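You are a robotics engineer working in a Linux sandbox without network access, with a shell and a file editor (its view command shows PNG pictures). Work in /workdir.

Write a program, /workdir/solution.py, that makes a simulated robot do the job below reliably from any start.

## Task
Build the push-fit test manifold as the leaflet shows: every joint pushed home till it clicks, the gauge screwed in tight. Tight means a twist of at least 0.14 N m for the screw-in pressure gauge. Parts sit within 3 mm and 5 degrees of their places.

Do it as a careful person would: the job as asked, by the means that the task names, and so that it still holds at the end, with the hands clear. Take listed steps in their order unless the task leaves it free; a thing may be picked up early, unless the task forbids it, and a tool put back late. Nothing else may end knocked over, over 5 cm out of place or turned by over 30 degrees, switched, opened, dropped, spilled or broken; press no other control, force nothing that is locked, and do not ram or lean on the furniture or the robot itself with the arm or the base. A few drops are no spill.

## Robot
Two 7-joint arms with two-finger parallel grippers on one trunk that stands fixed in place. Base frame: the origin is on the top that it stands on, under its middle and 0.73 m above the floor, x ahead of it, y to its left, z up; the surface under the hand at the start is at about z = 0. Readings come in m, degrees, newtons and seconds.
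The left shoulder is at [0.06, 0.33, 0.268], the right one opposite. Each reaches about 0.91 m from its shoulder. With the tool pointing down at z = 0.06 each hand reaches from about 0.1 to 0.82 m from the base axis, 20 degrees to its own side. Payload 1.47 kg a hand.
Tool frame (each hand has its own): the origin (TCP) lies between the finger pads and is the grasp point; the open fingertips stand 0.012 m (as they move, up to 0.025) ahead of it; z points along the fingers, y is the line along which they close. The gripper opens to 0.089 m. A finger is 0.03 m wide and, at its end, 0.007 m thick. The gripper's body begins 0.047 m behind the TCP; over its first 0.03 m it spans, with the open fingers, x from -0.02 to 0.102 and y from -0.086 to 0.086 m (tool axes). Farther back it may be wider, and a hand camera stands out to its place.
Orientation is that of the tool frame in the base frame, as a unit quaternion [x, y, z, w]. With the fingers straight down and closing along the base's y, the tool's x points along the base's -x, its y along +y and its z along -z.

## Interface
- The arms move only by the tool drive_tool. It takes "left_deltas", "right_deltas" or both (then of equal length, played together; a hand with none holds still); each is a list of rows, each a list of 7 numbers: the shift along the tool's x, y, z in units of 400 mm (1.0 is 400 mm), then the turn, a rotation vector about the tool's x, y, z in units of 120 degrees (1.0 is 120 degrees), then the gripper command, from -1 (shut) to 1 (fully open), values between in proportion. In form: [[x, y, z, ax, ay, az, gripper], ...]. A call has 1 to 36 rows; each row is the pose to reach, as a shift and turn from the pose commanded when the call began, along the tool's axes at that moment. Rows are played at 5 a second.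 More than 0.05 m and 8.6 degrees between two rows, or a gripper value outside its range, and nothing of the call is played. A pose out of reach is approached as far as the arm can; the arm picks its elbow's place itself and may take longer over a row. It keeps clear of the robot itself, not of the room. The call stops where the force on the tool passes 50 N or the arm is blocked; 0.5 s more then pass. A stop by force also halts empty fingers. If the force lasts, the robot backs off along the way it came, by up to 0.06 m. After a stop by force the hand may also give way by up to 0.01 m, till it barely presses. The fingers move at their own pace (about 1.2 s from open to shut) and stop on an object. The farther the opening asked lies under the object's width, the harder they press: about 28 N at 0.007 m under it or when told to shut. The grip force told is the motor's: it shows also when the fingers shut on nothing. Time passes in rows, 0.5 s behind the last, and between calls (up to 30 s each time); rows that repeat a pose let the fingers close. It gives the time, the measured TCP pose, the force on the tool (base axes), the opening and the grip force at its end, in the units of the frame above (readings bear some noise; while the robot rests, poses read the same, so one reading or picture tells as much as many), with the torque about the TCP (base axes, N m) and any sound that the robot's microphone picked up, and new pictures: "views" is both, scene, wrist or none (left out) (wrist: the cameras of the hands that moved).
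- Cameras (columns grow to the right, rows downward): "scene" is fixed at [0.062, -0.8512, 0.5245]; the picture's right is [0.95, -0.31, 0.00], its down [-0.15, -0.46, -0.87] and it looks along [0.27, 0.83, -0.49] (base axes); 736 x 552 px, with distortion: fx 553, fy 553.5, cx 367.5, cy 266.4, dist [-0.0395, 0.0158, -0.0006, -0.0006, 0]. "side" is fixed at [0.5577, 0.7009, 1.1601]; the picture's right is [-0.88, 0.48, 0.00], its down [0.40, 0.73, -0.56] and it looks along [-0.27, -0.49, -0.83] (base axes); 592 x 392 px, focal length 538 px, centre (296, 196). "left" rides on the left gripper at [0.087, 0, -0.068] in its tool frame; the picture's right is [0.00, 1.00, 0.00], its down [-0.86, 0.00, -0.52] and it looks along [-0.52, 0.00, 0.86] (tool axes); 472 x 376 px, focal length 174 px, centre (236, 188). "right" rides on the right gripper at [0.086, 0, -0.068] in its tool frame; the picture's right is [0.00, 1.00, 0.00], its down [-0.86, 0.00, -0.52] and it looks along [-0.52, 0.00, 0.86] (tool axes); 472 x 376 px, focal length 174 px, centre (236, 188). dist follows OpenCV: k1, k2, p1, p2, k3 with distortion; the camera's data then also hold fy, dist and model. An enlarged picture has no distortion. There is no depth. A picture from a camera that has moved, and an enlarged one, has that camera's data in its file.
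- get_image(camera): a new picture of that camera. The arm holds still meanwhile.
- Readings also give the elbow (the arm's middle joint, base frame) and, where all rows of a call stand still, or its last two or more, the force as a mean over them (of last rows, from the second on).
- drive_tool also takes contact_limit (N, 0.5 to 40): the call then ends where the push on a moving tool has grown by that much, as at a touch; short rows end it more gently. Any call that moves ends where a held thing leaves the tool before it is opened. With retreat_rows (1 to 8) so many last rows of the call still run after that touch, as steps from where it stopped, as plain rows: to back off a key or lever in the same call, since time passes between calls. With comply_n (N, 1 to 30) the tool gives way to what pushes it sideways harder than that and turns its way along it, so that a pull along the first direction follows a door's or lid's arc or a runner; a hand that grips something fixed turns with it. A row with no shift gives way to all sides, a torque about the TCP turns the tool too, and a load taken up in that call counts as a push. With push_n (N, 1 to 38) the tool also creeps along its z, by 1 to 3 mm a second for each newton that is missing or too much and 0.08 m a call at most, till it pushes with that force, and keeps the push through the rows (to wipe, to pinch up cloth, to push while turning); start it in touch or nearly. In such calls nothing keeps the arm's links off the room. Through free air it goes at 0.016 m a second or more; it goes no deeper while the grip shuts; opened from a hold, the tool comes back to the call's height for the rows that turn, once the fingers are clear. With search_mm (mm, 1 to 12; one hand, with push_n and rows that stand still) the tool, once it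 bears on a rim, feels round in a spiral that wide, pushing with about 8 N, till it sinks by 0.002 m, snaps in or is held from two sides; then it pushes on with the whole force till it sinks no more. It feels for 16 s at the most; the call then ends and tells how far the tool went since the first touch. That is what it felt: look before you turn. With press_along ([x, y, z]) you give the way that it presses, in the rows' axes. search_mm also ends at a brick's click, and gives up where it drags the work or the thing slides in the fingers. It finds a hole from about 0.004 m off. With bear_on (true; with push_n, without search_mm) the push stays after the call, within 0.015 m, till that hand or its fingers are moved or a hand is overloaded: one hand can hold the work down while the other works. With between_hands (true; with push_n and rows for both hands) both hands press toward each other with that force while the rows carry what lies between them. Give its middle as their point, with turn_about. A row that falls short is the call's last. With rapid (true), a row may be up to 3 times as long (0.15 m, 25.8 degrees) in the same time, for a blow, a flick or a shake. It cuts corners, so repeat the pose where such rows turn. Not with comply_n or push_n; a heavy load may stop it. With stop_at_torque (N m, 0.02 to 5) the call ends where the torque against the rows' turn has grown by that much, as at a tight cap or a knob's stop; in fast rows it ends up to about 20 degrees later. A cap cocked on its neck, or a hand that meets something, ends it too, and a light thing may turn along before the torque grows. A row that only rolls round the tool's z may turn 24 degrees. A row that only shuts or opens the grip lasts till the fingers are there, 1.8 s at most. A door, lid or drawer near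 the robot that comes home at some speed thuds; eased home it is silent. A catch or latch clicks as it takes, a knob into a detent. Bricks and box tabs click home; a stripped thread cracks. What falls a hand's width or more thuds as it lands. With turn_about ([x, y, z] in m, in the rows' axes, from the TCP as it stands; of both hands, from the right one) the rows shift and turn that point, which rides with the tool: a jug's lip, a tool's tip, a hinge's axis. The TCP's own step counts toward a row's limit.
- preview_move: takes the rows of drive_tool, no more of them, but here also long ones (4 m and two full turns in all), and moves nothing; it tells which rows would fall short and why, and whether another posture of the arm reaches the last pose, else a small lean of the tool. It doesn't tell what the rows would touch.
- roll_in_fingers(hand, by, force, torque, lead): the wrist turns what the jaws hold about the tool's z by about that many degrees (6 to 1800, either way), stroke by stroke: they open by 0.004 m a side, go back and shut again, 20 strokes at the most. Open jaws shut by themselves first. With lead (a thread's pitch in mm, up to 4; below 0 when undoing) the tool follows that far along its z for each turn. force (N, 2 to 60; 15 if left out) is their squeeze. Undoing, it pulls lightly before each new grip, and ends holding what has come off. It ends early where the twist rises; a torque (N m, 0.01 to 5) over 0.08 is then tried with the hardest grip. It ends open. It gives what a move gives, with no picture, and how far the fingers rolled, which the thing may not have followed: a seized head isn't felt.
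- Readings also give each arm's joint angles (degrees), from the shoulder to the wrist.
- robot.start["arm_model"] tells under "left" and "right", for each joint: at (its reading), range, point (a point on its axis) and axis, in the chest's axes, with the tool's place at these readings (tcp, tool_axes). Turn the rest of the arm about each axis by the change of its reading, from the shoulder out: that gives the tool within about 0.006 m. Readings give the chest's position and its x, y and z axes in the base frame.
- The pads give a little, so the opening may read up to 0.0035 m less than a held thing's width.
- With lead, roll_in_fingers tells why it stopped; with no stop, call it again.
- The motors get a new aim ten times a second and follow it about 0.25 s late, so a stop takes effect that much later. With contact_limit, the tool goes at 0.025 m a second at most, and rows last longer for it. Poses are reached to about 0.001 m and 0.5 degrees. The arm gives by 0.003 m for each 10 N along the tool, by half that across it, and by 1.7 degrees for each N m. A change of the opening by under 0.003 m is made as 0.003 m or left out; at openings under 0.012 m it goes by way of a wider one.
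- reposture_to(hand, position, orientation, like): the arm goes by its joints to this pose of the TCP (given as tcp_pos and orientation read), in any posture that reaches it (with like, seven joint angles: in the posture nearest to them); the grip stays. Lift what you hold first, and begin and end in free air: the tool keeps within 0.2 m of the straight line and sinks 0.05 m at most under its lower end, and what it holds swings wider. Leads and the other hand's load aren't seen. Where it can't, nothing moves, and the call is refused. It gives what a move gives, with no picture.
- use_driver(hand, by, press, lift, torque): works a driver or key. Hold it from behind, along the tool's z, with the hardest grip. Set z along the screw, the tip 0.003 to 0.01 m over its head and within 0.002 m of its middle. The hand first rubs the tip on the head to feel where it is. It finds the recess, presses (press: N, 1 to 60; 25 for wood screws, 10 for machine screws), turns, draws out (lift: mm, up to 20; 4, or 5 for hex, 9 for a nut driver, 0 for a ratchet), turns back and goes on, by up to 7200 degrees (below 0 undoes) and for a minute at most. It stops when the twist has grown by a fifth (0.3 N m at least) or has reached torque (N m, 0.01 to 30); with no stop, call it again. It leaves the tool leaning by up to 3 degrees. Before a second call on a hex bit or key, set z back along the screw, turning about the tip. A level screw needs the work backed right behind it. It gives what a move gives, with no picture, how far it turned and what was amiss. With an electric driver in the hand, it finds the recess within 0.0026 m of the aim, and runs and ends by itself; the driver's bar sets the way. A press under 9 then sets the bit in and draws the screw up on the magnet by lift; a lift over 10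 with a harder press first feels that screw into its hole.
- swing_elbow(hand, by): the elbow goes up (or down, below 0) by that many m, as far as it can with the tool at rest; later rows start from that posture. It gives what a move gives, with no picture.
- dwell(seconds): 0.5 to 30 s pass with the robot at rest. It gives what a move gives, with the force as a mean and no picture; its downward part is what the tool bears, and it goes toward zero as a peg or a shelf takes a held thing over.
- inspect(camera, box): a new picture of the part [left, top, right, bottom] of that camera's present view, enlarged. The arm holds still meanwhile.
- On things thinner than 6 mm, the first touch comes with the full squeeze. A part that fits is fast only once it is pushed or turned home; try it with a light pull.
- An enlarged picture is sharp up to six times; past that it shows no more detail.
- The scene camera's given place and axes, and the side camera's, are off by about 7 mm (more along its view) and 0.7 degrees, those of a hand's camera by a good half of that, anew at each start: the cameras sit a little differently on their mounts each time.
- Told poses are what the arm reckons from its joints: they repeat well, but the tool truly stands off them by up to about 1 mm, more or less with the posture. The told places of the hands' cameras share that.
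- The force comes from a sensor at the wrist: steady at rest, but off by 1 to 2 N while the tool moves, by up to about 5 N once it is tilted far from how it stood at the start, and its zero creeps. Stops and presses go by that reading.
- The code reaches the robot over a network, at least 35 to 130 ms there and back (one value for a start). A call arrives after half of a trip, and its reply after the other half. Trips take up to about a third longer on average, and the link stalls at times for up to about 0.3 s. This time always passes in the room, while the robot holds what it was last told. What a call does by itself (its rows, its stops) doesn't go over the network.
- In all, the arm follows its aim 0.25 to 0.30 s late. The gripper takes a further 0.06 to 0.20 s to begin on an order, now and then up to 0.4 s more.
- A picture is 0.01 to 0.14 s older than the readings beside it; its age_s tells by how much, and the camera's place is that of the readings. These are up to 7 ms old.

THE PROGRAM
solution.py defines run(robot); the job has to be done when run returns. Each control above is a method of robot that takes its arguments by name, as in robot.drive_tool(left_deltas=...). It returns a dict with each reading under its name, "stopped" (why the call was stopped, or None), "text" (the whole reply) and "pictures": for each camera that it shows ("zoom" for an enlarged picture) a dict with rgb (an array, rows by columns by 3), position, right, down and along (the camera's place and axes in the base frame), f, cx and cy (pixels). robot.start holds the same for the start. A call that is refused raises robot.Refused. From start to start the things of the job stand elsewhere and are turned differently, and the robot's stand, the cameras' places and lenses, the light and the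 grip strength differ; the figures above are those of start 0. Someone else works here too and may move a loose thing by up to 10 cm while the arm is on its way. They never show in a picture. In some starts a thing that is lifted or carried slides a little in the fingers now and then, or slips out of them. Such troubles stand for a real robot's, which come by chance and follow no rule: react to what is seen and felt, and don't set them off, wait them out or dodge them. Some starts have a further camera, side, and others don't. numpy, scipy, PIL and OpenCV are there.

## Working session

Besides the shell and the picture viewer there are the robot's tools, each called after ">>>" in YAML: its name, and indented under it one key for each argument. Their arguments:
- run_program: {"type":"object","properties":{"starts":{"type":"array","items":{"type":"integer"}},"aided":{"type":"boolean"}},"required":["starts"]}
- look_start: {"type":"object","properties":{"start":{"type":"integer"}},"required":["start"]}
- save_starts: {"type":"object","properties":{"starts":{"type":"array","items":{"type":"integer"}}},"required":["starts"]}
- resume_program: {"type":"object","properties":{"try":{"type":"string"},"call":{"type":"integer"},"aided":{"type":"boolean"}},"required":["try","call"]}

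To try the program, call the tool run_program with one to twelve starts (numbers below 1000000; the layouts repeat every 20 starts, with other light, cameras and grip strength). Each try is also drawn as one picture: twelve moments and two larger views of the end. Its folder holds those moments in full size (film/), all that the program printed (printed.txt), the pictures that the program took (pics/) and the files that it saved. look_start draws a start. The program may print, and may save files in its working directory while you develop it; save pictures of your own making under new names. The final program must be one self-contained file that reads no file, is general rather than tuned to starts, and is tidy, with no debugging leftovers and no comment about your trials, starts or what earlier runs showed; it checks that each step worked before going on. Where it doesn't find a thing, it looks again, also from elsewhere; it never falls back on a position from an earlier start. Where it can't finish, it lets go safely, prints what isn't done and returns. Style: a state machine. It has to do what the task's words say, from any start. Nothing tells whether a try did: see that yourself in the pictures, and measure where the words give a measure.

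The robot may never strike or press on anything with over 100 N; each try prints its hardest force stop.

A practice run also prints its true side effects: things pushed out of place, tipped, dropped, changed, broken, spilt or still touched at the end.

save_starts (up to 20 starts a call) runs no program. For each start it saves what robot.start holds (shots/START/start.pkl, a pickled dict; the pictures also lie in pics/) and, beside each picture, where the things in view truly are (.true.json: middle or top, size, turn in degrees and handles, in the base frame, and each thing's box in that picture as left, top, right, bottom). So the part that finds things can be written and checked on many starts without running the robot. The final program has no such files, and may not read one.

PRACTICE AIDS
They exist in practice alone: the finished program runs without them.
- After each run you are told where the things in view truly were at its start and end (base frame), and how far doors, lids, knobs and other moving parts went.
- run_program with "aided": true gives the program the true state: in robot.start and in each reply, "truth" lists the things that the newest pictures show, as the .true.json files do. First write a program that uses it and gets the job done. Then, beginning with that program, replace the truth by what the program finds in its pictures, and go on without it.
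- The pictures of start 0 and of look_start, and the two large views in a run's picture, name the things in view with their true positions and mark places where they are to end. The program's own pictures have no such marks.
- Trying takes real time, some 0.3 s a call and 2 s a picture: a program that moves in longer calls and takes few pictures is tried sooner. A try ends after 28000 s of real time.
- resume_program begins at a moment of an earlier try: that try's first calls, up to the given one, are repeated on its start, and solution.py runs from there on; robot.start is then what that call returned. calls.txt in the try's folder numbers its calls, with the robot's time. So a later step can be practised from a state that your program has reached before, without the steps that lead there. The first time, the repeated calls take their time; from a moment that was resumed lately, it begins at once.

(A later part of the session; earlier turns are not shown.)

```bash
cd /workdir && cat src/60_hand.py
```

```text
# ---------------------------------------------------------------------------
# The hands: commands, readings and pictures
# ---------------------------------------------------------------------------

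RISE = 0.035        # the way out from a part leads up by this much, then back along the fingers


def lifted(poses, height):
    return shift(z=height) @ poses


def way_out(poses, distance):
    return lifted(poses, min(distance, RISE)) @ shift(z=-max(distance - RISE, 0))


class Link:
    """Passes calls to the robot and keeps the newest readings."""

    def __init__(self, robot):
        self.robot, self.reading, self.clicks = robot, dict(robot.start), 0

    def call(self, control, **arguments):
        try:
            reply = getattr(self.robot, control)(**arguments)
        except self.robot.Refused as refusal:
            raise NoWay(f'{control} was refused: {refusal}') from refusal
        self.reading.update(reply)
        heard = [line for line in reply['text'].splitlines() if line.startswith('heard')]
        self.clicks += any('snap' in line or 'click' in line for line in heard)
        return reply


def as_piece(solid, colour, spare=0):
    x, y, z = (solid.half + solid.bulge) / MM + spare
    if solid.bulge:
        return lathe(colour, (-z, 0.5 * x), (-0.5 * z, x), (0.5 * z, x), (z, 0.5 * x), sides=10, at=solid.pose)
    if solid.round:
        return lathe(colour, (-z, x), (z, x), sides=14, at=solid.pose)
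    return block(colour, (-x, x), (-y, y), (-z, z), at=solid.pose)


def finger_solids(side, opening):
    """A finger's pad, the block behind it and the room that its links take, in the tool frame."""
    half, tip = opening / 2 / MM, fingertip(opening) / MM
    return [box((-15, 15), side * np.array([half, half + 7]), (tip - 39, tip)),
            box((-9, 9), side * np.array([half + 1, half + 14]), (tip - 50, tip - 9)),
            box((-16, 16), side * np.array([half + 2, 90]), (-70, tip - 35))]


class GripUnknown(Unknown):
    def __init__(self, hand, shifts, turns, anchor):
        super().__init__(hand, 'in_tool', shifts, turns, anchor)
        self.tool = hand.pose

    def put(self, amounts):
        super().put(amounts)
        self.owner.load.pose = self.tool @ self.owner.in_tool


class Hand:
    def __init__(self, link, side):
        self.link, self.side, self.other = link, side, None
        self.arm, self.lens = Arm(link.reading, side), Lens()
        picture = link.reading['pictures'][side]
        self.focal, self.centre = picture['f'], np.array([picture['cx'], picture['cy']])
        self.picture_size = np.array(picture['rgb'].shape[1::-1])
        self.aim = self.pose                # the pose last commanded
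        self.opening = FULL_OPENING         # the opening last commanded
        self.rest = None                    # the posture in which it waits, out of the other's way
        self.load = self.in_tool = None     # the held part and its pose in the tool frame
        self.span = 0.0                     # the held part's width between the pads
        self.entered = None                 # the move that it is in the middle of
        self.idle_force = np.zeros(3)       # what the force sensor reads in free air

    def read(self, name):
        return np.array(self.link.reading[f'{self.side}_{name}'])

    @property
    def pose(self):
        return frame(self.read('tcp_pos'), Rotation.from_quat(self.read('orientation')).as_matrix())

    @property
    def posture(self):
        return np.radians(self.read('joint angles'))

    @property
    def width(self):
        return float(self.read('width'))

    @property
    def force(self):
        return self.read('contact_force') - self.idle_force

    def tare(self):
        self.idle_force = self.read('contact_force')

    def is_near(self, move):
        return (np.linalg.norm((self.pose - move.above)[:3, 3]) < 0.03 and np.abs(self.posture - move.posture).max() < 0.6
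                and np.linalg.norm(rotation_vector(inverse(self.pose) @ move.above)) < 22)

    def holds(self):
        return self.load is not None and self.width > self.span - 0.007

    def confirm_hold(self):
        if not self.holds():
            raise Setback(f'the {self.load.name} slipped out')

    def spheres(self):
        gripper = gripper_spheres(self.width)
        return gripper if self.load is None else np.vstack([gripper, load_spheres(self.load, self.in_tool)])

    def solids(self, posture=None, spare=SELF_GAP):
        """This arm as an obstacle for the other: its column and links, and as the last three its fingers."""
        posture = self.posture if posture is None else posture
        centres, radii = self.arm.spheres(posture)
        bulky = gripper_spheres(self.width)
        bulky = np.vstack([bulky[bulky[:, 3] > 0.02], [(0, y, -0.015 - 0.4 * abs(y), 0.043) for y in (-0.05, 0, 0.05)]])
        centres, radii = np.vstack([centres, place_spheres(self.arm.tcp(posture), bulky)]), np.r_[radii, bulky[:, 3]]
        radii[:5] += spare      # the others are generous as they are
        return ((self.arm.berth if spare else self.arm.column)
                + [Solid(shift(*centre), np.zeros(3), False, radius) for centre, radius in zip(centres, radii)])

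    def update(self):
        if self.load is not None:
            self.load.pose = self.pose @ self.in_tool

    def play(self, poses, **options):
        """Plays the poses as rows. Says whether they were played to the end."""
        back, grip = inverse(self.aim), float(np.clip(2 * self.opening / FULL_OPENING - 1, -1, 1))
        rows = [[*((back @ pose)[:3, 3] / 0.4).tolist(), *(rotation_vector(back @ pose) / 120).tolist(), grip]
                for pose in poses]
        reply = self.link.call('drive_tool', **{f'{self.side}_deltas': rows}, **options)
        whole = not reply['stopped'] and 'out of reach' not in reply['text']
        self.aim = poses[-1] if whole and 'push_n' not in options else self.pose
        self.update()
        return whole

    def move(self, goal, stride=0.04, rest=0, **options):
        """Goes straight to the goal, by the stride each row, and rests there for so many rows."""
        start = self.aim
        way, twist = goal[:3, 3] - start[:3, 3], np.radians(rotation_vector(inverse(start) @ goal))
        count = max(1, int(np.ceil(max(np.linalg.norm(way) / stride, np.degrees(np.linalg.norm(twist)) / 8))))
        poses = [shift(*way * share) @ start @ nudge(np.r_[0, 0, 0, twist * share])
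                 for share in np.r_[np.arange(1, count + 1) / count, np.ones(rest)]]
        batch = max(1, min(36, int(170 / max(np.degrees(np.linalg.norm(twist)) / count, 1))))
        return all(self.play(poses[first:first + batch], **options) for first in range(0, len(poses), batch))

    def go(self, goal, **options):
        """A move that has to arrive."""
        if not self.move(goal, **options):
            raise Setback(f'the {self.side} hand was stopped short: {self.link.reading["stopped"] or "out of reach"}')

    def roll(self, **options):
        """Rolls what is between the fingers. Gives the reason why that stopped, or None."""
        reply = self.link.call('roll_in_fingers', hand=self.side, **options)
        self.aim, self.opening = self.pose, self.width
        return reply['stopped']

    def reposture(self, posture, pose):
        reply = self.link.call('reposture_to', hand=self.side, position=pose[:3, 3].tolist(),
                               orientation=Rotation.from_matrix(pose[:3, :3]).as_quat().tolist(),
                               like=np.degrees(posture).tolist())
        self.aim = self.pose if reply['stopped'] else pose
        self.update()
        if reply['stopped']:
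            raise Setback(f'the {self.side} arm was stopped on its way: {reply["stopped"]}')

    def back_out(self):
        """Leaves the move that it is in: straight up, then back along the fingers."""
        move, self.entered = self.entered, None
        rise = min(move.above[2, 3], move.goal[2, 3] + RISE) - self.pose[2, 3]
        return (rise < 0.002 or self.move(lifted(self.aim, rise), stride=0.007)) and self.move(move.above, stride=0.02)

    def set_opening(self, opening):
        if abs(opening - self.opening) > 0.001:
            self.opening = opening
            self.play([self.aim])

    def take(self, part, grasp):
        """Shuts the fingers. The pads lay the part's axis along them and centre it, or lie flat on its lever."""
        self.set_opening(0)
        if abs(self.width + 0.001 - grasp.width) > 0.0045:
            raise Setback(f'the fingers closed to {self.width / MM:.0f} mm on the {part.name}')
        in_tool, aside, self.span = inverse(self.pose) @ part.pose, grasp.aside, grasp.width
        axis = in_tool[:3, 2]
        if abs(axis[1]) < 0.7:
            held = carry(in_tool, UP * (-in_tool[:3, 3] @ axis))
            swing = nudge(np.r_[0, 0, 0, np.cross(axis, unit(axis * (1, 0, 1)))])
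            in_tool = shift(*held * (1, 0, 1)) @ swing @ shift(*-held) @ in_tool
            if aside:
                in_tool = in_tool @ turn('z', bearing(in_tool[1, :2] * np.sign(in_tool[1, 0]))) @ shift(x=-aside)
        self.load, self.in_tool, part.front, part.sunk = part, in_tool, 2, 0
        self.update()

    def grip_unknown(self, shifts, turns):
        """How the load sits in the fingers: it can slide and turn between the pads, but hardly across them."""
        axis = self.in_tool[:3, 2]
        if abs(axis[1]) > 0.7:
            return GripUnknown(self, (shifts, 0.5, shifts), (0.25, turns, 0.25), np.eye(4))
        anchor = turn('y', np.degrees(np.arctan2(axis[0], axis[2])))
        anchor[:3, 3] = carry(self.in_tool, UP * (-self.in_tool[:3, 3] @ axis))
        return GripUnknown(self, (shifts, 0.5, shifts), (0.25, turns, 10), anchor)

    def let_go(self, opening=None):
        """Counts the load as gone, and opens the fingers if an opening is given."""
        if self.load is not None:
            self.load.front = 0
        self.load = self.in_tool = None
        self.set_opening(opening or self.opening)

    def gripper_seen_from(self, eye):
        """The fingers, before or behind what they hold, and the housing."""
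        pose, bodies = self.pose, []
        for side in (-1, 1):
            pieces = map(as_piece, finger_solids(side, self.width), ('black', 'black', 'hidden'))
            before = side * carry(inverse(pose), eye)[1] > self.width / 2
            bodies.append(Body('finger', list(pieces), [], pose=pose, front=3 if before else 1))
        return bodies + [Body('housing', [block('hidden', (-25, 25), (-54, 54), (-64, -42))], [], pose=pose, front=3)]

    def scenery(self):
        """What this hand's camera sees of the robot."""
        solids = MAST + self.solids(spare=0)[:len(self.arm.column) + 6] + self.other.solids(spare=0)[:-3]
        robot = Body('robot', [as_piece(solid, 'hidden', 8) for solid in solids], [], pose=np.eye(4))
        eye = (self.pose @ CAMERA_IN_TOOL)[:3, 3]
        own = [replace(body, front=4) if self.load is None else body for body in self.gripper_seen_from(eye)]
        return [robot] + self.other.gripper_seen_from(eye) + own

    def zoom(self, box):
        return self.link.call('inspect', camera=self.side, box=[int(edge) for edge in box])['pictures']['zoom']

    def look(self, points, border):
        """An enlarged picture that takes in the points and a border (m) round them."""
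        local = carry(inverse(self.pose @ CAMERA_IN_TOOL @ self.lens.correction), np.atleast_2d(points))
        depths = np.maximum(local[:, 2:], 0.02)
        pixels, spare = self.centre + self.focal * local[:, :2] / depths, self.focal * border / depths
        low, high = (pixels - spare).min(0), (pixels + spare).max(0)
        size = self.picture_size * np.clip(((high - low) / self.picture_size).max(), 1 / 6, 1)
        corner = np.clip((low + high - size) / 2, 0, self.picture_size - size)
        return View.of(self.zoom(np.r_[corner, corner + size]), self.lens, self.scenery())

    def overview(self, scale=3):
        """The whole picture, with its upper middle pieced together from enlarged ones."""
        picture = self.link.call('get_image', camera=self.side)['pictures'][self.side]
        if not self.lens.white.any():
            ahead = np.array([(x, y, 0) for x in np.arange(0.12, 0.42, 0.004) for y in np.arange(-0.5, 0.5, 0.004)])
            pixels = View.of(picture, self.lens).project(ahead).astype(int)
            self.lens.balance(picture['rgb'], pixels[((pixels > 0) & (pixels < self.picture_size)).all(1)])
        whole = cv2.resize(picture['rgb'], None, fx=scale, fy=scale, interpolation=cv2.INTER_CUBIC).astype(np.float32)
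        tile = self.picture_size // scale
        for column, row in itertools.product((-1, 0), (0, 1)):
            corner = np.array([self.picture_size[0] // 2 + column * tile[0], row * tile[1]])
            sharp = self.zoom(np.r_[corner, corner + tile])
            ratio = scale * picture['f'] / sharp['f']
            offset = (scale * np.array([picture['cx'], picture['cy']]) - 0.5
                      - ratio * (np.array([sharp['cx'], sharp['cy']]) - 0.5))
            patch = cv2.warpAffine(sharp['rgb'].astype(np.float32), np.c_[ratio * np.eye(2), offset], whole.shape[1::-1],
                                   borderMode=cv2.BORDER_REPLICATE)
            area = np.s_[scale * corner[1]:scale * (corner[1] + tile[1]), scale * corner[0]:scale * (corner[0] + tile[0])]
            whole[area] = patch[area] * np.median(whole[area] / np.maximum(patch[area], 1))
        enlarged = {key: scale * picture[key] for key in ('f', 'cx', 'cy')}
        return View.of({**picture, **enlarged, 'rgb': whole}, self.lens, self.scenery())
```

```bash
cd /workdir && cat src/70_planner.py
```

```text
# ---------------------------------------------------------------------------
# Planning: how to hold a part, with which hand, and from which side to mount it
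# ---------------------------------------------------------------------------

LIFT = 0.10         # how long the way out from a part is
HOVER = 0.015       # the gap between a held part and its joint while they are lined up
DRAW_BACK = 0.05    # how far the fingers draw back from a mounted part


@dataclass
class Joint:
    """Where a part goes: the middle of the mouth it meets, and how deep the two overlap when home."""
    mouth: np.ndarray
    depth: float
    heading: float      # of the dots' side, which the shut-off valve's lever must face

    def place(self, height, heading=0.0):
        """The pose of an upright part whose end stands so high above the mouth."""
        return shift(*self.mouth + height * UP) @ turn('z', heading)


@dataclass(eq=False)
class Grasp:
    pose: np.ndarray    # the tool in the part's frame, before any roll about the part's axis
    width: float
    pitch: float        # the tool's pitch when the part stands upright; None if it holds the part's two ends
    cost: float
    aside: float = 0.0  # how far the pads' middle stands off the axis when one pad lies on the lever


@dataclass
class Move:
    """A hand's way to a goal: by its joints to a posture above, and from there straight down."""
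    hand: Hand
    goal: np.ndarray
    above: np.ndarray
    posture: np.ndarray
    cost: float
    opening: float = 0.0
    grasp: Grasp = None

    def follow(self, part, planned):
        """Goes along with the part from its planned pose to its present one. Gives how far, in metres and degrees."""
        change = (part.pose if has_lever(part) else rolled_like(part.pose, planned)) @ inverse(planned)
        self.goal, self.above = change @ self.goal, way_out(change @ self.goal, LIFT)
        return np.linalg.norm(carry(change, part.middle()) - part.middle()), np.linalg.norm(rotation_vector(change))


def grasps_of(part):
    """Ways to lay the pads on the part. The bite is how far a pad reaches past the part's axis."""
    grasps, steps = [], np.arange(-50, 50, 0.5)
    for (first, last, radius, aside), pitch in itertools.product(part.grips, range(-180, 180, 15)):
        tip, upright = fingertip(2 * radius * MM) / MM, tool_pose((0, 0, 0), 0, pitch)
        axis, side = upright[2, :3], upright[0, :3] * (1 if upright[0, 2] >= 0 else -1)
        farthest = max(np.dot(side, (x, 0, z)) for x in (-15, 15) for z in (tip, tip - 37))
        for bite in sorted({min(15, part.radius / MM - 1.8), min(15, max(5.7, part.radius / MM - 5)), 15, 20}):
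            line = side * (farthest - bite) + np.outer(steps, axis)
            chord = line[(np.abs(line[:, 0]) <= 15) & (line[:, 2] <= tip) & (line[:, 2] >= tip - 37)]
            half = len(chord) / 4
            for height in np.arange(first - 10, last + 14.1, max(2.0, (last - first) / 15)) if half else ():
                low, high = max(height - half, first), min(height + half, last)
                if high - low >= 9:
                    origin = chord.mean(0) - height * axis
                    cost = 0.4 * (1 - min(high - low, 20) / 20) + 0.006 * (low + high) / 2 + 0.015 * abs(bite - 15)
                    cost += 0.003 * abs(height - (low + high) / 2)
                    grasps.append(Grasp(upright @ shift(*-origin * MM), 2 * radius * MM, pitch, cost, aside * MM))
    if part.length < 0.076 and not is_gauge(part):
        for bite in (part.radius - 0.002, part.radius / 2, 0.002):
            across = shift(z=part.length / 2) @ turn('y', -90) @ turn('z', 90)
            grasps.append(Grasp(across @ shift(z=bite - fingertip(part.length)), part.length, None, 1.0 - 10 * bite))
    return grasps


def downward(tools):
    """Which tool poses suit work on the table: fingers well down, and closing nearly level."""
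    return (tools[..., 2, 2] < -0.55) & (np.abs(tools[..., 2, 1]) < 0.38)


def rolls_of(pose):
    """Rolls about a part's axis; for a lying part, one of them turns its x straight up."""
    first = bearing(pose[2, :2]) if abs(pose[2, 2]) < 0.9 else -bearing(pose[:2, 0]) * np.sign(pose[2, 2])
    return np.array([turn('z', first + roll) for roll in range(0, 360, 15)])


def nearby(solids, place, distance):
    return [solid for solid in solids if gap([solid], place[None], 0.0, distance) < distance]


def eye_point(target, azimuth, slant, distance):
    return target + distance * (turn('z', azimuth) @ turn('y', slant))[:3, 2]


def in_sight(solids, eyes, points, beyond, margin):
    """For each eye, whether its line to the point is clear, from so far beyond the point on."""
    lengths = np.linalg.norm(eyes - points, axis=1)
    steps = np.geomspace(beyond + 0.02, lengths + 0.02, 40).T - 0.02
    return gap(solids, np.reshape(points, (-1, 1, 3)) + steps[..., None] * unit(eyes - points)[:, None], margin, 0.005) > 0


class Planner:
    def __init__(self, bench, hands):
        self.bench, self.hands = bench, hands
        self.grasps = {name: grasps_of(part) for name, part in bench.parts.items()}
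        self.barred = []    # moves that turned out to have no clear way

    def obstacles(self, hand, *without):
        """The other arm counts where it rests, or, if it holds a part, with room to mount it and draw back."""
        other = hand.other
        solids = self.bench.solids(*without)
        if other.load is None:
            return solids + other.solids(other.rest)
        seated = lifted(other.pose, -HOVER - 0.025)
        postures, _ = other.arm.solve(np.array([seated, seated @ shift(z=-DRAW_BACK)]), np.array([other.posture] * 2))
        return solids + [solid for posture in (other.posture, *postures) for solid in other.solids(posture)]

    def reach(self, hand, goals, costs, lift, opening, load=None, without=(), margin=0.0, draw_back=0.0):
        """The feasible moves to the goals, cheapest first. The load's spheres count only above the goal."""
        if not len(goals):
            return []
        arm, solids, gripper = hand.arm, self.obstacles(hand, *without), gripper_spheres(opening)
        postures, index = arm.postures_for(goals)
        stations = [(goals, gripper)] + [(goals @ shift(z=-draw_back), gripper)] * (draw_back > 0)
        loaded = gripper if load is None else np.vstack([gripper, load])
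        stations += [(way_out(goals, height), loaded) for height in (RISE, (RISE + lift) / 2, lift) if RISE <= height <= lift]
        stations += [(way_out(goals, lift), loaded)] * (0 < lift < RISE)
        strain, room = np.zeros(len(index)), np.ones(len(index))
        for poses, spheres in stations:
            if not len(index):
                return []
            before, (postures, arrived) = postures, arm.solve(poses[index], postures, 4)
            clearance = arm.clearance(postures, solids, spheres)
            keep = arrived & arm.comfortable(postures) & (clearance > margin) & (np.abs(postures - before).max(1) < 0.45)
            strain, room = np.maximum(strain, arm.strain(postures))[keep], np.minimum(room, clearance)[keep]
            postures, index, clearance = postures[keep], index[keep], clearance[keep]
        total = np.asarray(costs)[index] + strain + 15 * np.maximum(0, 0.02 - clearance)
        total += 0.06 * np.abs(postures - hand.posture).max(1) + 30 * np.maximum(0, 0.008 - room) * (load is not None)
        moves = [Move(hand, goals[index[k]], way_out(goals[index[k]], lift), postures[k], total[k], opening, index[k])
                 for k in np.argsort(total)]
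        return list(filter(self.allows, moves))

    def allows(self, move):
        return all(np.abs(move.posture - other.posture).max() > 0.5 for other in self.barred if other.hand is move.hand)

    def perch(self, hand, x, ys):
        """A move to high above the table on the hand's own side, at the first of the distances ys that will do."""
        outward = np.sign(hand.arm.shoulder[1])
        goals = np.array([tool_pose((x, outward * y, height), outward * yaw, 14)
                          for y in ys for height in (0.43, 0.47) for yaw in (15, 30, 45)])
        moves = self.reach(hand, goals, 0.1 * np.arange(len(goals)), 0, FULL_OPENING, margin=0.01)
        if not moves:
            raise NoWay(f'no place for the {hand.side} hand to wait')
        return moves[0]

    def mountings(self, hand, part, in_part, width, joint):
        """Moves that bring a part, held by the tool pose in_part, over its joint and down into it."""
        opening, turns = min(width + 0.012, FULL_OPENING), np.arange(-180, 180, 15)
        tools = np.array([joint.place(-joint.depth, joint.heading + angle) @ in_part for angle in turns])
        solids, free = nearby(self.bench.solids(part), joint.mouth, 0.35), np.ones(len(tools), bool)
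        for gripper in (gripper_spheres(width), gripper_spheres(opening)):
            free &= gap(solids, place_spheres(tools, gripper), gripper[:, 3]) > 0.002
        costs = has_lever(part) * (0.5 * (turns != 0) + np.abs(turns) / 200)
        return self.reach(hand, tools[free], costs[free], joint.depth + HOVER, opening,
                          load_spheres(part, inverse(in_part)), (part,), 0.001, DRAW_BACK)

    def pressings(self, part):
        """Moves that bring shut fingers down on the top of a part that stands in its joint."""
        goals = np.array([tool_pose(part.point(part.length + fingertip(0)), yaw) for yaw in range(0, 360, 15)])
        moves = [move for hand in self.hands
                 for move in self.reach(hand, goals, np.zeros(len(goals)), 0.06, 0.0, without=(part,), margin=0.004)]
        return sorted(moves, key=lambda move: move.cost)

    def turning_picks(self, part, angle):
        """Moves that take a mounted part and leave room to turn it about its axis by the angle."""
        grasps = [grasp for grasp in self.grasps[part.name] if grasp.pitch is not None and not grasp.aside
                  and abs(grasp.pitch) <= (45 if has_lever(part) else 0)]
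        moves = []
        for move in self.picks(part, part.pose, grasps, lambda grasp, _: abs(grasp.pitch) / 100)[:150]:
            arm, in_part, postures = move.hand.arm, inverse(part.pose) @ move.goal, move.posture[None]
            arc = [part.pose @ turn('z', step) @ in_part for step in np.linspace(0, angle, 2 + int(abs(angle) / 8))]
            solids, gripper = self.obstacles(move.hand, part), gripper_spheres(move.opening)
            for pose in [way_out(move.goal, RISE)] + arc + [way_out(arc[-1], height) for height in (RISE, LIFT)]:
                postures, arrived = arm.solve(pose[None], postures, 5)
                if not (arrived[0] and arm.comfortable(postures)[0] and arm.clearance(postures, solids, gripper)[0] > 0.004):
                    break
            else:
                moves.append(move)
            if len(moves) == 3:
                break
        return moves

    def clear_grasps(self, part, pose, grasps):
        """For a part at the pose: (cost, grasp, tool pose, opening) of the best grasp for each tool direction."""
        rolls = rolls_of(pose)
        asides = np.array([grasp.aside for grasp in grasps])[:, None]
        tools = pose @ rolls[None] @ np.array([grasp.pose for grasp in grasps])[:, None]
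        tools[..., :3, 3] += asides[..., None] * pose[:3, 0]
        which, roll = np.nonzero(downward(tools) & ((asides == 0) | (np.abs(tools[..., :3, 1] @ pose[:3, 0]) > 0.88)))
        tools, middle = tools[which, roll], carry(pose, [0, 0, part.length / 2])
        widths = np.array([grasp.width for grasp in grasps])[which]
        own = [solid.moved(pose) for solid in part.solids]
        columns = [solid for hand in self.hands for solid in hand.arm.berth]
        table, *others = self.bench.solids(part) + columns
        others = nearby(others, middle, 0.3)
        costs, openings = np.full(len(tools), np.inf), np.zeros(len(tools))
        for width in np.unique(widths):
            closed = gripper_spheres(width + 0.002)
            alive = np.flatnonzero(widths == width)
            centres = place_spheres(tools[alive], closed)
            alive = alive[(gap(own, centres, closed[:, 3]) > 0) & (gap([table], centres, closed[:, 3]) > 0.001)]
            centres = place_spheres(tools[alive], closed)
            alive = alive[gap(others, centres, closed[:, 3]) > 0.0005]
            for spare, penalty in ((0.010, 0.0), (0.006, 0.15), (0.0035, 0.4), (0.002, 0.9)):
                opening = min(width + 2 * spare, FULL_OPENING)
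                gripper = gripper_spheres(opening)
                clearance = np.minimum.reduce([gap(others + own, place_spheres(lifted(tools[alive], height), gripper),
                                                   gripper[:, 3]) + 0.1 * height for height in (0, 0.012, 0.03)])
                cost = np.where(clearance > 0.0008, penalty + np.maximum(0, 0.004 - clearance) * 150, np.inf)
                better = cost < costs[alive]
                costs[alive[better]], openings[alive[better]] = cost[better], opening
                alive = alive[costs[alive] > 0.15]
        costs += np.array([grasp.cost for grasp in grasps])[which] + 2.0 * np.abs(tools[:, 2, 1])
        best = {}
        for k in np.argsort(costs)[:np.isfinite(costs).sum()]:
            grasp = grasps[which[k]]
            best.setdefault((grasp.pitch, grasp.aside, roll[k]), (costs[k], grasp, tools[k], openings[k]))
        return list(best.values())

    def picks(self, part, pose, grasps, extra_cost):
        """Moves that take the part at the pose by one of the grasps, cheapest first."""
        poses = [pose] + [pose @ shift(z=part.length) @ turn('x', 180)] * (part.name == 'yellow pipe')
        choices = [choice for each in poses for choice in self.clear_grasps(part, each, grasps)] if grasps else []
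        moves = []
        for hand, opening in itertools.product(self.hands, {choice[3] for choice in choices}):
            some = [choice for choice in choices if choice[3] == opening]
            costs = [cost + extra_cost(grasp, tool) for cost, grasp, tool, _ in some]
            for move in self.reach(hand, np.array([choice[2] for choice in some]), costs, LIFT, opening, without=(part,)):
                move.grasp = some[move.grasp][1]
                move.cost -= 0.35 * hand.is_near(move)
                moves.append(move)
        return sorted(moves, key=lambda move: move.cost)

    def direct_pick(self, part, pose, joint):
        """The best way to take the part so that the same hand can mount it, or None."""
        limit = 0 if is_gauge(part) else 90
        headings = joint.heading + np.arange(0, 360, 45)
        grasps = [grasp for grasp in self.grasps[part.name] if grasp.pitch is not None and abs(grasp.pitch) <= limit]
        tools = np.array([[joint.place(-joint.depth, heading) @ grasp.pose for heading in headings] for grasp in grasps])
        solids, roomy = nearby(self.bench.solids(part), joint.mouth, 0.12), np.zeros(len(grasps), bool)
        for width in {grasp.width for grasp in grasps}:
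            some, closed = np.array([grasp.width == width for grasp in grasps]), gripper_spheres(width)
            roomy[some] = (gap(solids, place_spheres(tools[some], closed), closed[:, 3]) > 0.004).any(1)
        standing = abs(pose[2, 2]) > 0.7

        def tilt_cost(grasp, _):
            return abs(grasp.pitch) / 40 if standing else min(abs(grasp.pitch + 50) / 120, 0.4)

        best, mountings = None, {}
        for move in self.picks(part, pose, list(itertools.compress(grasps, roomy)), tilt_cost):
            if best is not None and move.cost > best.cost or len(mountings) > 24:
                break
            in_part = inverse(pose) @ move.goal if has_lever(part) else move.grasp.pose
            key = move.hand, in_part.round(3).tobytes()
            if key not in mountings:
                found = self.mountings(move.hand, part, in_part, move.grasp.width, joint)
                mountings[key] = found[0].cost if found else np.inf
            move.cost += mountings[key]
            if np.isfinite(move.cost) and (best is None or move.cost < best.cost):
                best = move
        return best

    def staging_spots(self, part):
        """Free places on the table, the roomiest first."""
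        solids = self.bench.solids(part)[1:] + [solid for hand in self.hands for solid in hand.arm.column]
        places = np.array([(x, y, 0.003) for x in np.arange(0.12, 0.6, 0.02) for y in np.arange(-0.56, 0.57, 0.02)])
        places = places[[self.bench.on_table(place, 0.1) for place in places]]
        room = gap(solids, places[:, None], 0.0, 0.11)
        reach = np.min([np.abs(np.linalg.norm((places - hand.arm.shoulder)[:, :2], axis=1) - 0.4)
                        for hand in self.hands], axis=0)
        spots = []
        for k in np.argsort(0.15 * reach - room):
            if room[k] > 0.05 and all(np.linalg.norm(places[k] - other) > 0.15 for other in spots):
                spots.append(places[k])
        return spots[:5]

    def placings(self, hand, part, in_part, width, spots):
        """Moves that set a part, held by the tool pose in_part, down at one of the spots."""
        stances = [stance for place in spots for stance in self.bench.staged_stances(part, place)]
        levered, opening = has_lever(part), min(width + 0.016, FULL_OPENING)
        poses = np.reshape([stance @ roll for stance in stances for roll in rolls_of(stance)], (-1, 4, 4))
        tools, gripper = poses @ in_part, gripper_spheres(opening)
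        keep = downward(tools) & (np.abs(tools[:, 2, 1]) < 0.13) & ((poses[:, 2, 0] > -0.3) | (not levered))
        poses, tools = poses[keep], tools[keep]
        keep = gap(self.bench.solids(part), place_spheres(tools, gripper), gripper[:, 3]) > -0.001
        poses, tools = poses[keep], tools[keep]
        costs = 1 + tools[:, 2, 2] + levered * np.abs(poses[:, 2, 0]) + 0.5 * (poses[:, 2, 2] < 0.7)
        return self.reach(hand, tools, costs, LIFT, opening, load_spheres(part, inverse(in_part)), (part,), -0.001)

    def stagings(self, hand):
        return self.placings(hand, hand.load, inverse(hand.in_tool), hand.span, self.staging_spots(hand.load))

    def useful_stagings(self, hand, joint):
        """Moves that set the held part down so that some hand can then take and mount it, the best first."""
        tried, useful = [], []
        for move in self.stagings(hand):
            pose = move.goal @ hand.in_tool
            if any(np.linalg.norm(pose[:3, 3] - other[:3, 3]) < 0.07 and pose[:3, 2] @ other[:3, 2] > 0.8 for other in tried):
                continue
            tried.append(pose)
            follow_up = self.direct_pick(hand.load, pose, joint)
            if follow_up is not None:
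                move.cost += follow_up.cost - 0.35 * hand.is_near(move)
                useful.append(move)
            if len(useful) > 2 or len(tried) > 14:
                break
        return sorted(useful, key=lambda move: move.cost)

    def staging_pick(self, part):
        """The best way to take a part that has to be set down and taken anew, or None."""
        spots, tried = self.staging_spots(part), set()
        for move in self.picks(part, part.pose, self.grasps[part.name], lambda _, tool: 1 + tool[2, 2]):
            if (move.hand, move.grasp) not in tried and len(tried) < 20:
                tried.add((move.hand, move.grasp))
                if self.placings(move.hand, part, inverse(part.pose) @ move.goal, move.grasp.width, spots):
                    return move
        return None

    def aimings(self, hand, target, eyes, costs):
        """Moves that bring the hand's camera to one of the eyes, facing the target."""
        goals, totals = [], []
        for eye, cost in zip(eyes, costs):
            azimuth, slant = bearing(eye - target), np.degrees(np.arccos(unit(eye - target)[2]))
            for yaw, pitch, more in ((180, 19 - slant, 0), (180, 38 - slant, 0.15), (0, 15 + slant, 0.15)):
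                goals.append(tool_pose(eye, azimuth + yaw, pitch) @ shift(*-CAMERA_IN_TOOL[:3, 3]))
                totals.append(cost + more)
        return self.reach(hand, np.array(goals), totals, 0, max(hand.opening, 0.04), margin=0.018)

    def viewpoints(self, hand, target, distance, azimuths, slants):
        """Moves that give a clear view of the target; the first azimuths and slants are preferred."""
        eyes = np.array([eye_point(target, azimuth, slant, distance + more)
                         for azimuth in azimuths for slant in slants for more in (0, 0.08)])
        costs = np.array([0.02 * i + 0.1 * j + more
                          for i in range(len(azimuths)) for j in range(len(slants)) for more in (0, 0.4)])
        costs += 2 * ~in_sight(self.obstacles(hand) + hand.arm.column, eyes, target, 0.05, 0.012)
        return self.aimings(hand, target, eyes, costs)

    def side_views(self, holder, host, joint):
        """Moves that let the free hand watch the held part and its joint from across the holder's line of sight."""
        part, watcher = holder.load, holder.other
        grid = np.array(list(itertools.product(range(0, 360, 12), (80, 68, 56), (0.24, 0.33, 0.44))))
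        eyes = np.array([eye_point(joint.mouth, *row) for row in grid])
        across = unit(np.cross(UP, eyes - joint.mouth))
        fingers = [solid.moved(holder.pose) for side in (-1, 1) for solid in finger_solids(side, holder.width)]
        solids = self.bench.solids(part, host)[1:] + holder.solids(spare=0)[:-3] + watcher.arm.column + fingers
        radius, seen = min(part.radius, 0.012) - 0.002, {}
        for height, side in itertools.product((-HOVER - 0.004, 0.002, 0.012, part.length - 0.003), (-1, 1)):
            points = joint.mouth + (HOVER + height) * UP + side * (radius if height > 0 else 0.007) * across
            seen.setdefault(height, []).append(in_sight(solids, eyes, points, 0.002, 0.0))
        mouth, end, nut, top = (np.mean(sides, 0) for sides in seen.values())
        crosswise = np.abs(across @ np.cross(UP, holder.pose[:3, 1]))
        worth = crosswise * mouth * (0.35 * np.sqrt(end) + 0.35 * np.sqrt(nut) + 0.3 * top)
        costs = 3 * (1 - worth) + 1.5 * grid[:, 2] + 0.008 * (80 - grid[:, 1])
        return self.aimings(watcher, joint.mouth + HOVER * UP, eyes[worth > 0.15], costs[worth > 0.15])
```

```bash
cd /workdir && cat src/80_job.py
```

```text
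# ---------------------------------------------------------------------------
# The job
# ---------------------------------------------------------------------------

# The leaflet's steps: each part, and the tee or part that it goes into or onto.
STEPS = (('red pipe', 'red'), ('blue pipe', 'blue'), ('green pipe', 'green'), ('gauge fitting', 'red pipe'),
         ('gauge', 'gauge fitting'), ('relief valve', 'green pipe'), ('shut-off valve', 'blue pipe'),
         ('yellow pipe', 'shut-off valve'), ('stop end', 'yellow pipe'))
SOCKET_DEPTH, THREAD_DEPTH = 0.020, 0.011
TIGHT = 0.2             # N m; the task asks for 0.14 at least
HARDEST_PUSH = 37       # N
SIDEWAYS_GIVE = 0.15 * MM   # how far the arm gives for each newton across the tool
MOST_SETBACKS = 12      # for one step


class Job:
    """A state machine: each state is a method that gives the next state, or None at the end.

    survey > calibrate > for each step: [search >] approach > grip [> set_down > approach > grip]
    > carry > align > seat > push or screw > release > check [> press or twist > check] > ... > finish.
    A setback in any state leads to recover, and too many of them to give_up.
    """

    def __init__(self, robot):
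        self.link, self.bench, self.random = Link(robot), Bench(), np.random.default_rng(1)
        self.hands = right, left = Hand(self.link, 'right'), Hand(self.link, 'left')
        right.other, left.other = left, right
        self.planner = Planner(self.bench, self.hands)
        self.overviews, self.setbacks = [], 0
        self.part = self.host = self.joint = None   # the step in hand
        self.hand = self.watcher = None             # who does it, and who looks on from the side
        self.view = None                            # the newest picture of the part where it lies
        self.staging = False                        # the part has to be set down and taken anew
        self.seen = None                            # the joint as the working hand finds it
        self.seated = self.fast = False             # the part stands in its joint; it has clicked or is tight

    def run(self):
        state = self.survey
        while state is not None:
            try:
                state = state()
            except Setback as setback:
                print(f'{state.__name__}: {setback}')
                self.setbacks += 1
                state = self.recover if self.setbacks <= MOST_SETBACKS else self.give_up

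    # ----- getting about -----

    def travel(self, move):
        """Takes the hand along a clear way to the pose above the move's goal."""
        hand = move.hand
        hand.entered = None
        if hand.load is None:
            hand.set_opening(min(move.opening, hand.opening))
        for direct in (True, False, False):
            solids = self.bench.solids(hand.load) + hand.other.solids()
            way = hand.arm.route(hand.posture, move.posture, solids, hand.spheres(), self.random, direct)
            if way is None:
                break
            with suppress(NoWay):
                for posture in way[:-1]:
                    hand.reposture(posture, hand.arm.tcp(posture))
                hand.reposture(move.posture, move.above)
                hand.opening = move.opening if hand.load is None else hand.opening
                hand.entered = move
                return hand.move(move.above)
        raise NoWay(f'no clear way for the {hand.side} arm')

    def take_first(self, moves):
        """Travels the first of the moves that has a clear way, after the other hand has made room."""
        for move in itertools.islice(filter(self.planner.allows, moves), 4):
            with suppress(NoWay):
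                self.make_room(move.hand)
                self.travel(move)
                return move
            self.planner.barred.append(move)
        raise NoWay('no way to get a hand there')

    def rest(self, hand):
        if hand.load is None and hand.rest is not None and np.abs(hand.posture - hand.rest).max() > 0.15:
            pose = hand.arm.tcp(hand.rest)
            self.travel(Move(hand, pose, pose, hand.rest, 0, hand.opening))

    def make_room(self, hand):
        """Sends the other hand to its rest; where this one bars its way, this one goes first."""
        try:
            self.rest(hand.other)
        except NoWay:
            self.rest(hand)
            self.rest(hand.other)

    def look_at(self, hands, points, border, distance, azimuths=range(180, 540, 30), slants=(19, 2, 39)):
        """Brings the camera of one of the hands near the points and takes a picture of them."""
        middle = np.mean(np.atleast_2d(points), 0)
        moves = [move for hand in hands for move in self.planner.viewpoints(hand, middle, distance, azimuths, slants)]
        return self.take_first(sorted(moves, key=lambda move: move.cost)).hand.look(points, border)

    # ----- states: finding things -----

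    def survey(self):
        """Looks over the bench from above with both hands and finds the table and what stands fixed on it."""
        for hand in sorted(self.hands, key=lambda hand: abs(hand.pose[1, 3])):
            self.travel(self.planner.perch(hand, 0.29 + 0.01 * (self.setbacks % 4), (0.29, 0.33, 0.25)))
        self.overviews = [hand.overview() for hand in self.hands]
        self.bench.find_table(self.overviews)
        for name in self.bench.fixtures:
            if not self.bench.find_fixture(name, self.overviews):
                raise Setback(f'the {name} was not found')
        self.bench.surveyed = True
        for hand in self.hands:
            hand.rest = self.planner.perch(hand, 0.22, (0.52, 0.48, 0.44, 0.40)).posture
        return self.calibrate

    def calibrate(self):
        """Learns how each hand's camera sits on its mount, and where the manifold is, from views of it."""
        manifold, pairs = self.bench.fixtures['manifold'], []
        tees = carry(manifold.pose, np.array([(x, y, z) for y in TEES.values() for x, z in ((0, TEE_TOP), (-31, 20))]) * MM)
        for hand, overview in zip(self.hands, self.overviews):
            outward, views = np.sign(hand.arm.shoulder[1]), [overview]
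            for azimuth in (190, 280, 10):
                views.append(self.look_at([hand], tees, 0.02, 0.27, outward * (azimuth + np.array([0, -15, 15, -30, 30]))))
            pairs += [(view, manifold) for view in views]
        for widths in ((6, 3, 1.5), (1, 0.6)):
            fit(pairs, [Unknown(hand.lens, 'correction', 4, 0.5) for hand in self.hands]
                + [Unknown(manifold, 'pose', (6, 6, 0), (0, 0, 1), manifold.pose)], [], widths)
        for name in ('board', 'rack', 'leaflet'):
            body = self.bench.fixtures[name]
            fit([(view, body) for view in self.overviews], [Unknown(body, 'pose', (8, 8, 0), (0, 0, 2), body.pose)],
                self.bench.known(), (5, 2.5, 1.2))
        for part in self.bench.missing():
            self.bench.find_part(part, self.overviews)
        return self.next_step

    def next_step(self):
        self.setbacks, self.seated, self.fast = 0, False, False
        self.planner.barred.clear()
        if len(self.bench.mounted) == len(STEPS):
            return self.finish
        name, host = STEPS[len(self.bench.mounted)]
        manifold, self.part = self.bench.fixtures['manifold'], self.bench.parts[name]
        self.host = self.bench.parts.get(host, manifold)
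        mouth = (manifold.pose @ spot(0, TEES[host], TEE_TOP))[:3, 3] if host in TEES else self.host.point(self.host.length)
        self.joint = Joint(mouth, THREAD_DEPTH if is_gauge(self.part) else SOCKET_DEPTH, bearing(-manifold.pose[:3, 0]))
        return self.search if self.bench.missing() else self.approach

    def search(self):
        """Looks for the missing parts from close by: where they were, at the rack, then all over the table."""
        bench = self.bench
        places = [(place, (19, 2, 39)) for name, place in bench.last_seen.items() if bench.parts[name].pose is None]
        if any(map(is_pipe, bench.missing())):
            places.append((bench.fixtures['rack'].point(0.05), (44, 30)))
        grid = [np.array([x, y, 0]) for x in (0.08, 0.26, 0.44) for y in (-0.16, 0.16, -0.36, 0.36, 0, -0.55, 0.55)]
        grid.sort(key=lambda place: np.linalg.norm(place - bench.last_seen.get(self.part.name, place)))
        places += [(place, (19, 2, 39)) for place in grid if bench.on_table(place)]
        for turned, (place, slants) in itertools.product((0, 150), places):
            if not bench.missing() or turned and self.part.pose is not None:
                break
            with suppress(NoWay):
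                view = self.look_at(self.hands, place, 0.125, 0.3, turned + np.arange(180, 540, 30), slants)
                for part in bench.missing():
                    bench.find_part(part, [view], fallen=part.name in bench.last_seen or turned > 0)
        if self.part.pose is None:
            self.setbacks += 4
            raise Setback(f'the {self.part.name} was not found')
        return self.approach

    # ----- states: taking a part -----

    def approach(self):
        """Brings a hand over the part and makes sure, from close by, how the part lies."""
        part = self.part
        for _ in range(8):
            move = self.planner.direct_pick(part, part.pose, self.joint)
            self.staging = move is None
            move = move or self.planner.staging_pick(part)
            if move is None:
                self.planner.barred.clear()
                raise NoWay(f'no way to take the {part.name}')
            with suppress(NoWay):
                self.hand, planned = self.take_first([move]).hand, part.pose
                self.examine()
                distance, degrees = move.follow(part, planned)
                if distance < 0.002 and degrees < 4:
                    return self.grip
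                self.hand.entered = None
        raise Setback(f'the {part.name} could not be approached')

    def examine(self):
        part = self.part
        self.view = self.hand.look(part.middle(), part.length / 2 + 0.03)
        if not self.bench.confirm(part, self.view):
            raise Setback(f'the {part.name} is no longer where it was')

    def grip(self):
        """Goes down to the part, with a last look on the way, grips it and lifts it."""
        hand, part = self.hand, self.part
        move, planned = hand.entered, part.pose
        hand.go(way_out(move.goal, RISE), stride=0.02, rest=1)
        view = hand.look(part.middle(), part.length / 2 + 0.01)
        rating = self.bench.settle(part, view, self.view) + self.bench.resemblance(part, view)
        if rating < 0.1 or np.linalg.norm((part.pose - planned)[:3, 3]) > 0.004:
            part.pose = planned
            raise Setback(f'the {part.name} has moved')
        move.follow(part, planned)
        self.close_in()
        if not hand.back_out():
            raise Setback('the lift was stopped')
        self.check_load()
        return self.set_down if self.staging else self.carry

    def close_in(self):
        hand, move = self.hand, self.hand.entered
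        hand.go(lifted(move.goal, 0.028))
        hand.go(move.goal, stride=0.003, contact_limit=6)
        hand.take(self.part, move.grasp)

    def check_load(self):
        """Makes sure that the part is still between the fingers, and finds how it sits there.
        Says whether it sits as before."""
        hand, part = self.hand, self.part
        hand.confirm_hold()
        view, before = hand.look([part.point(0), part.point(part.length)], 0.015), hand.in_tool
        fits = []
        for shifts, turns, widths in ((0.5, 0.7, (1.2, 0.6, 0.3)), (5, 10, (5, 2.5, 1.2, 0.6, 0.3))):
            hand.in_tool = before
            hand.update()
            fits.append((fit([(view, part)], [hand.grip_unknown(shifts, turns)], [], widths)[0], hand.in_tool))
        hand.in_tool = fits[fits[1][0] > fits[0][0] + 0.08][1]
        hand.update()
        ends = np.outer((0, part.length), UP)
        return np.linalg.norm(carry(hand.in_tool, ends) - carry(before, ends), axis=1).max() < 0.0025

    def bring(self, plan):
        """Carries the part by one of the planned moves, and plans anew if it has slid on the way."""
        for _ in range(3):
            move = self.take_first(plan())
            if self.check_load():
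                break
        return move

    def set_down(self):
        """Sets the part down where it can be taken the right way."""
        self.put_on_table(lambda: self.planner.useful_stagings(self.hand, self.joint))
        self.examine()
        return self.approach

    def put_on_table(self, plan):
        hand = self.hand
        move = self.bring(plan)
        hand.go(way_out(move.goal, RISE), stride=0.02)
        hand.go(lifted(move.goal, 0.008), stride=0.01)
        hand.move(lifted(move.goal, -0.005), stride=0.001, contact_limit=3)
        hand.confirm_hold()
        hand.let_go(move.opening)
        hand.back_out()

    # ----- states: mounting it -----

    def carry(self):
        """Brings the part over its joint, and the free hand's camera to the side of it."""
        hand, part = self.hand, self.part
        self.bring(lambda: self.planner.mountings(hand, part, inverse(hand.in_tool), hand.span, self.joint))
        self.watcher = None
        with suppress(NoWay):
            self.watcher = self.take_first(self.planner.side_views(hand, self.host, self.joint)).hand
        return self.align

    def sight_joint(self):
        """Finds how the part sits in the fingers and where its joint is, from both in the same pictures."""
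        hand, part, mouth = self.hand, self.part, self.joint.mouth
        hand.confirm_hold()
        points = [part.point(0), part.point(min(part.length, 0.05)), mouth, mouth - 0.015 * UP]
        views = [each.look(points, part.radius + 0.008) for each in (hand, self.watcher) if each is not None]
        host = replace(self.host)
        loosely = 3 if len(views) > 1 else 0.7
        unknowns = [hand.grip_unknown(loosely, loosely), Unknown(host, 'pose', (1, 1, 0.7), 0, shift(*mouth))]
        unknowns += [Unknown(view, 'told', slack, 0.12, view.told) for view, slack in zip(views, (0.3, 1.5))]
        fit([(view, body) for view in views for body in (part, host)], unknowns,
            self.bench.known(self.host) + [host], (2.5, 1.2, 0.6, 0.3))
        heading = bearing(part.pose[:3, 0])
        if has_lever(part) and abs(wrapped(heading - self.joint.heading)) < 7:
            heading = self.joint.heading
        self.seen = Joint(carry(host.pose @ inverse(self.host.pose), mouth), self.joint.depth, heading)

    def held_at(self, height, aside=(0, 0)):
        """The tool's pose that puts the held part's end so high above the joint's mouth."""
        return shift(*aside) @ self.seen.place(height, self.seen.heading) @ inverse(self.hand.in_tool)

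    def offset(self):
        """From the joint's mouth to the held part's end."""
        return self.part.pose[:3, 3] - self.seen.mouth

    def align(self):
        """Lines the part up over its joint."""
        for height in (0.008, 0.004, 0.004, 0.004):
            self.sight_joint()
            if self.offset()[2] < 0.01 and np.linalg.norm(self.offset()[:2]) < 0.001 and lean(self.part.pose) < 1.2:
                break
            self.hand.go(self.held_at(height), stride=0.01, rest=1)
        return self.seat

    def seat(self):
        """Lowers the part gently; where it lands on the rim, tries again a little aside."""
        hand, inside = self.hand, 0.003 if is_gauge(self.part) else 0.006
        self.link.clicks = 0
        for aside in [(0, 0)] + [(turn('z', angle) @ spot(1.5, 0))[:2, 3] for angle in range(0, 360, 60)]:
            hand.go(self.held_at(0.003, aside), stride=0.01, rest=1)
            hand.tare()
            hand.move(self.held_at(-inside - 0.003, aside), stride=0.001, contact_limit=9)
            hand.confirm_hold()
            if self.offset()[2] < -inside:
                return self.screw if is_gauge(self.part) else self.push
        raise Setback(f'the {self.part.name} does not go in')

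    def bear_down(self, lowest):
        """Pushes straight down, harder step by step, till the joint clicks or the tool is down at the lowest height."""
        hand = self.hand
        for _ in range(16):
            if self.link.clicks or hand.force[2] > HARDEST_PUSH or hand.pose[2, 3] < lowest:
                break
            hand.move(shift(*SIDEWAYS_GIVE * hand.force[:2], -0.002) @ hand.aim)
        self.fast = self.link.clicks > 0
        hand.move(hand.pose, stride=0.005)

    def push(self):
        """Pushes the part home as far as the grip allows: it may slide between the pads first."""
        hand, home = self.hand, self.held_at(-self.joint.depth)[2, 3]
        hand.move(lifted(hand.aim, home - hand.aim[2, 3]), stride=0.002, contact_limit=15)
        self.bear_down(home - 0.0035)
        return self.release

    def screw(self):
        """Rolls the gauge in between the fingers till the twist has risen to the torque asked for."""
        hand = self.hand
        with suppress(NoWay):
            self.rest(hand.other)
        self.leave_in_joint()
        for _ in range(5):
            stopped = hand.roll(by=1800, lead=1.4, torque=TIGHT, force=25)
            if stopped:
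                self.fast = 'torque asked' in stopped
                break
        return self.release

    def leave_in_joint(self):
        part, self.seated = self.part, True
        part.pose = self.joint.place(-self.joint.depth, bearing(part.pose[:3, 0]))
        part.sunk = self.joint.depth * (is_pipe(part) or is_gauge(part))
        self.hand.let_go()

    def release(self):
        hand = self.hand
        move, hand.entered = hand.entered, None
        self.leave_in_joint()
        hand.set_opening(move.opening)
        hand.go(hand.aim @ shift(z=-DRAW_BACK), stride=0.015)
        return self.check

    def check(self):
        """Sees to what the part in its joint still lacks. A click tells that a push fit is home;
        the gauge's height, the lever's heading and a part that has not clicked are looked at."""
        part = self.part
        if not self.fast or is_gauge(part) or has_lever(part):
            proud = self.view_mounted(part, self.host, self.joint)
            if proud is None and not self.fast:
                self.seated = False
                self.bench.lose(part)
                raise Setback(f'the {part.name} is not in its joint')
        if not self.fast:
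            return self.twist if is_gauge(part) else self.press
        if has_lever(part) and abs(self.lever_error()) > 2:
            return self.twist
        self.bench.mounted.append(part.name)
        return self.next_step

    def lever_error(self):
        return wrapped(self.joint.heading - bearing(self.part.pose[:3, 0]))

    def view_mounted(self, part, host, joint):
        """How far the part stands proud of its place, or None if it is not seen there. Notes its heading."""
        headings = range(0, 360, 10) if has_lever(part) else (0,)
        for first in (0, 90, -90):
            azimuths = bearing(part.pose[:3, 0]) * has_lever(part) + first + np.array([0, -30, 30, -60, 60, -90, 90, -135, 135])
            view = self.look_at(self.hands, [joint.mouth, part.point(part.length)], 0.03, 0.22, azimuths, (55, 68, 40))
            guesses = [joint.place(height * MM - joint.depth, heading) for height in (0, 4, 8, 12) for heading in headings]
            found, base = replace(part, front=2), replace(host)
            found.pose = match(view, found, guesses, self.bench.known(part), 0.002, 0.0007)[0][1]
            support = fit([(view, found), (view, base)], [Unknown(found, 'pose', (1, 1, 3), (1, 1, 6), found.pose),
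                                                          Unknown(view, 'told', 1.0, 0.12, view.told)],
                          self.bench.known(part, host) + [base, found], (2.5, 1.2, 0.6, 0.3))[0]
            if support > 0.4:
                part.pose = joint.place(-joint.depth, bearing(found.pose[:3, 0]))
                return (found.pose - part.pose)[2, 3]
        return None

    def press(self):
        """Presses on the part's top with shut fingers till the joint clicks."""
        move = self.take_first(self.planner.pressings(self.part))
        hand = self.hand = move.hand
        self.link.clicks = 0
        hand.go(lifted(move.goal, 0.02), stride=0.015, rest=1)
        hand.tare()
        if hand.move(lifted(move.goal, -0.005), stride=0.002, contact_limit=5):
            raise Setback(f'the fingers did not meet the {self.part.name}')
        self.bear_down(move.goal[2, 3] - 0.004)
        hand.back_out()
        if not self.fast:
            self.planner.barred.append(move)
            raise Setback(f'the {self.part.name} did not click')
        return self.check

    def twist(self):
        """Takes the part anew where it stands: to swivel the valve till its lever faces the dots, or to go on screwing."""
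        part = self.part
        for share in (1, 0.5, 0.25):
            angle = share * self.lever_error() * has_lever(part)
            moves = self.planner.turning_picks(part, angle)
            if moves:
                break
        move = self.take_first(moves)
        hand = self.hand = move.hand
        hand.go(way_out(move.goal, RISE), stride=0.02)
        self.close_in()
        if is_gauge(part):
            return self.screw
        axis, start = shift(*part.pose[:3, 3]), hand.aim
        arc = [axis @ turn('z', step) @ inverse(axis) @ start for step in np.linspace(0, angle, 3 + int(abs(angle) / 5))]
        hand.play(arc[1:] + arc[-1:])
        move.goal, move.above = hand.aim, way_out(hand.aim, LIFT)
        self.leave_in_joint()
        hand.set_opening(move.opening)
        hand.back_out()
        self.setbacks += 1
        return self.check if self.setbacks <= MOST_SETBACKS else self.give_up

    # ----- states: when things go wrong, and the end -----

    def get_clear(self):
        """Notes a part that has fallen, and takes the hands out of whatever they are in."""
        for hand in self.hands:
            fallen = hand.load is not None and not hand.holds()
            if hand.load is not None and self.seated or fallen and np.linalg.norm(self.part.point(0) - self.joint.mouth) < 0.025:
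                self.leave_in_joint()
            elif fallen:
                self.bench.lose(hand.load)
                hand.let_go()
            if hand.entered is not None:
                if hand.load is None:
                    hand.set_opening(hand.entered.opening)
                hand.back_out()

    def recover(self):
        """Goes on from where the step has got to. A grip that keeps failing is given up for a new one."""
        self.get_clear()
        if self.part is None:
            return self.survey
        if self.seated:
            return self.check
        if self.hand is not None and self.hand.load is not None:
            self.check_load()
            return self.set_down if (self.staging or self.setbacks % 4 >= 2) and self.setbacks % 4 else self.carry
        return self.search if self.part.pose is None else self.approach

    def give_up(self):
        with suppress(Setback):
            self.get_clear()
        if self.hand is not None and self.hand.load is not None:
            self.planner.barred.clear()
            with suppress(Setback):
                self.put_on_table(lambda: self.planner.stagings(self.hand))
        return self.finish

    def finish(self):
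        for hand in self.hands + self.hands[:1]:
            with suppress(Setback):
                self.rest(hand)
        undone = [name for name, _ in STEPS if name not in self.bench.mounted]
        print('Not done: ' + ', '.join(undone) if undone else 'The manifold is built.')


def run(robot):
    Job(robot).run()
```

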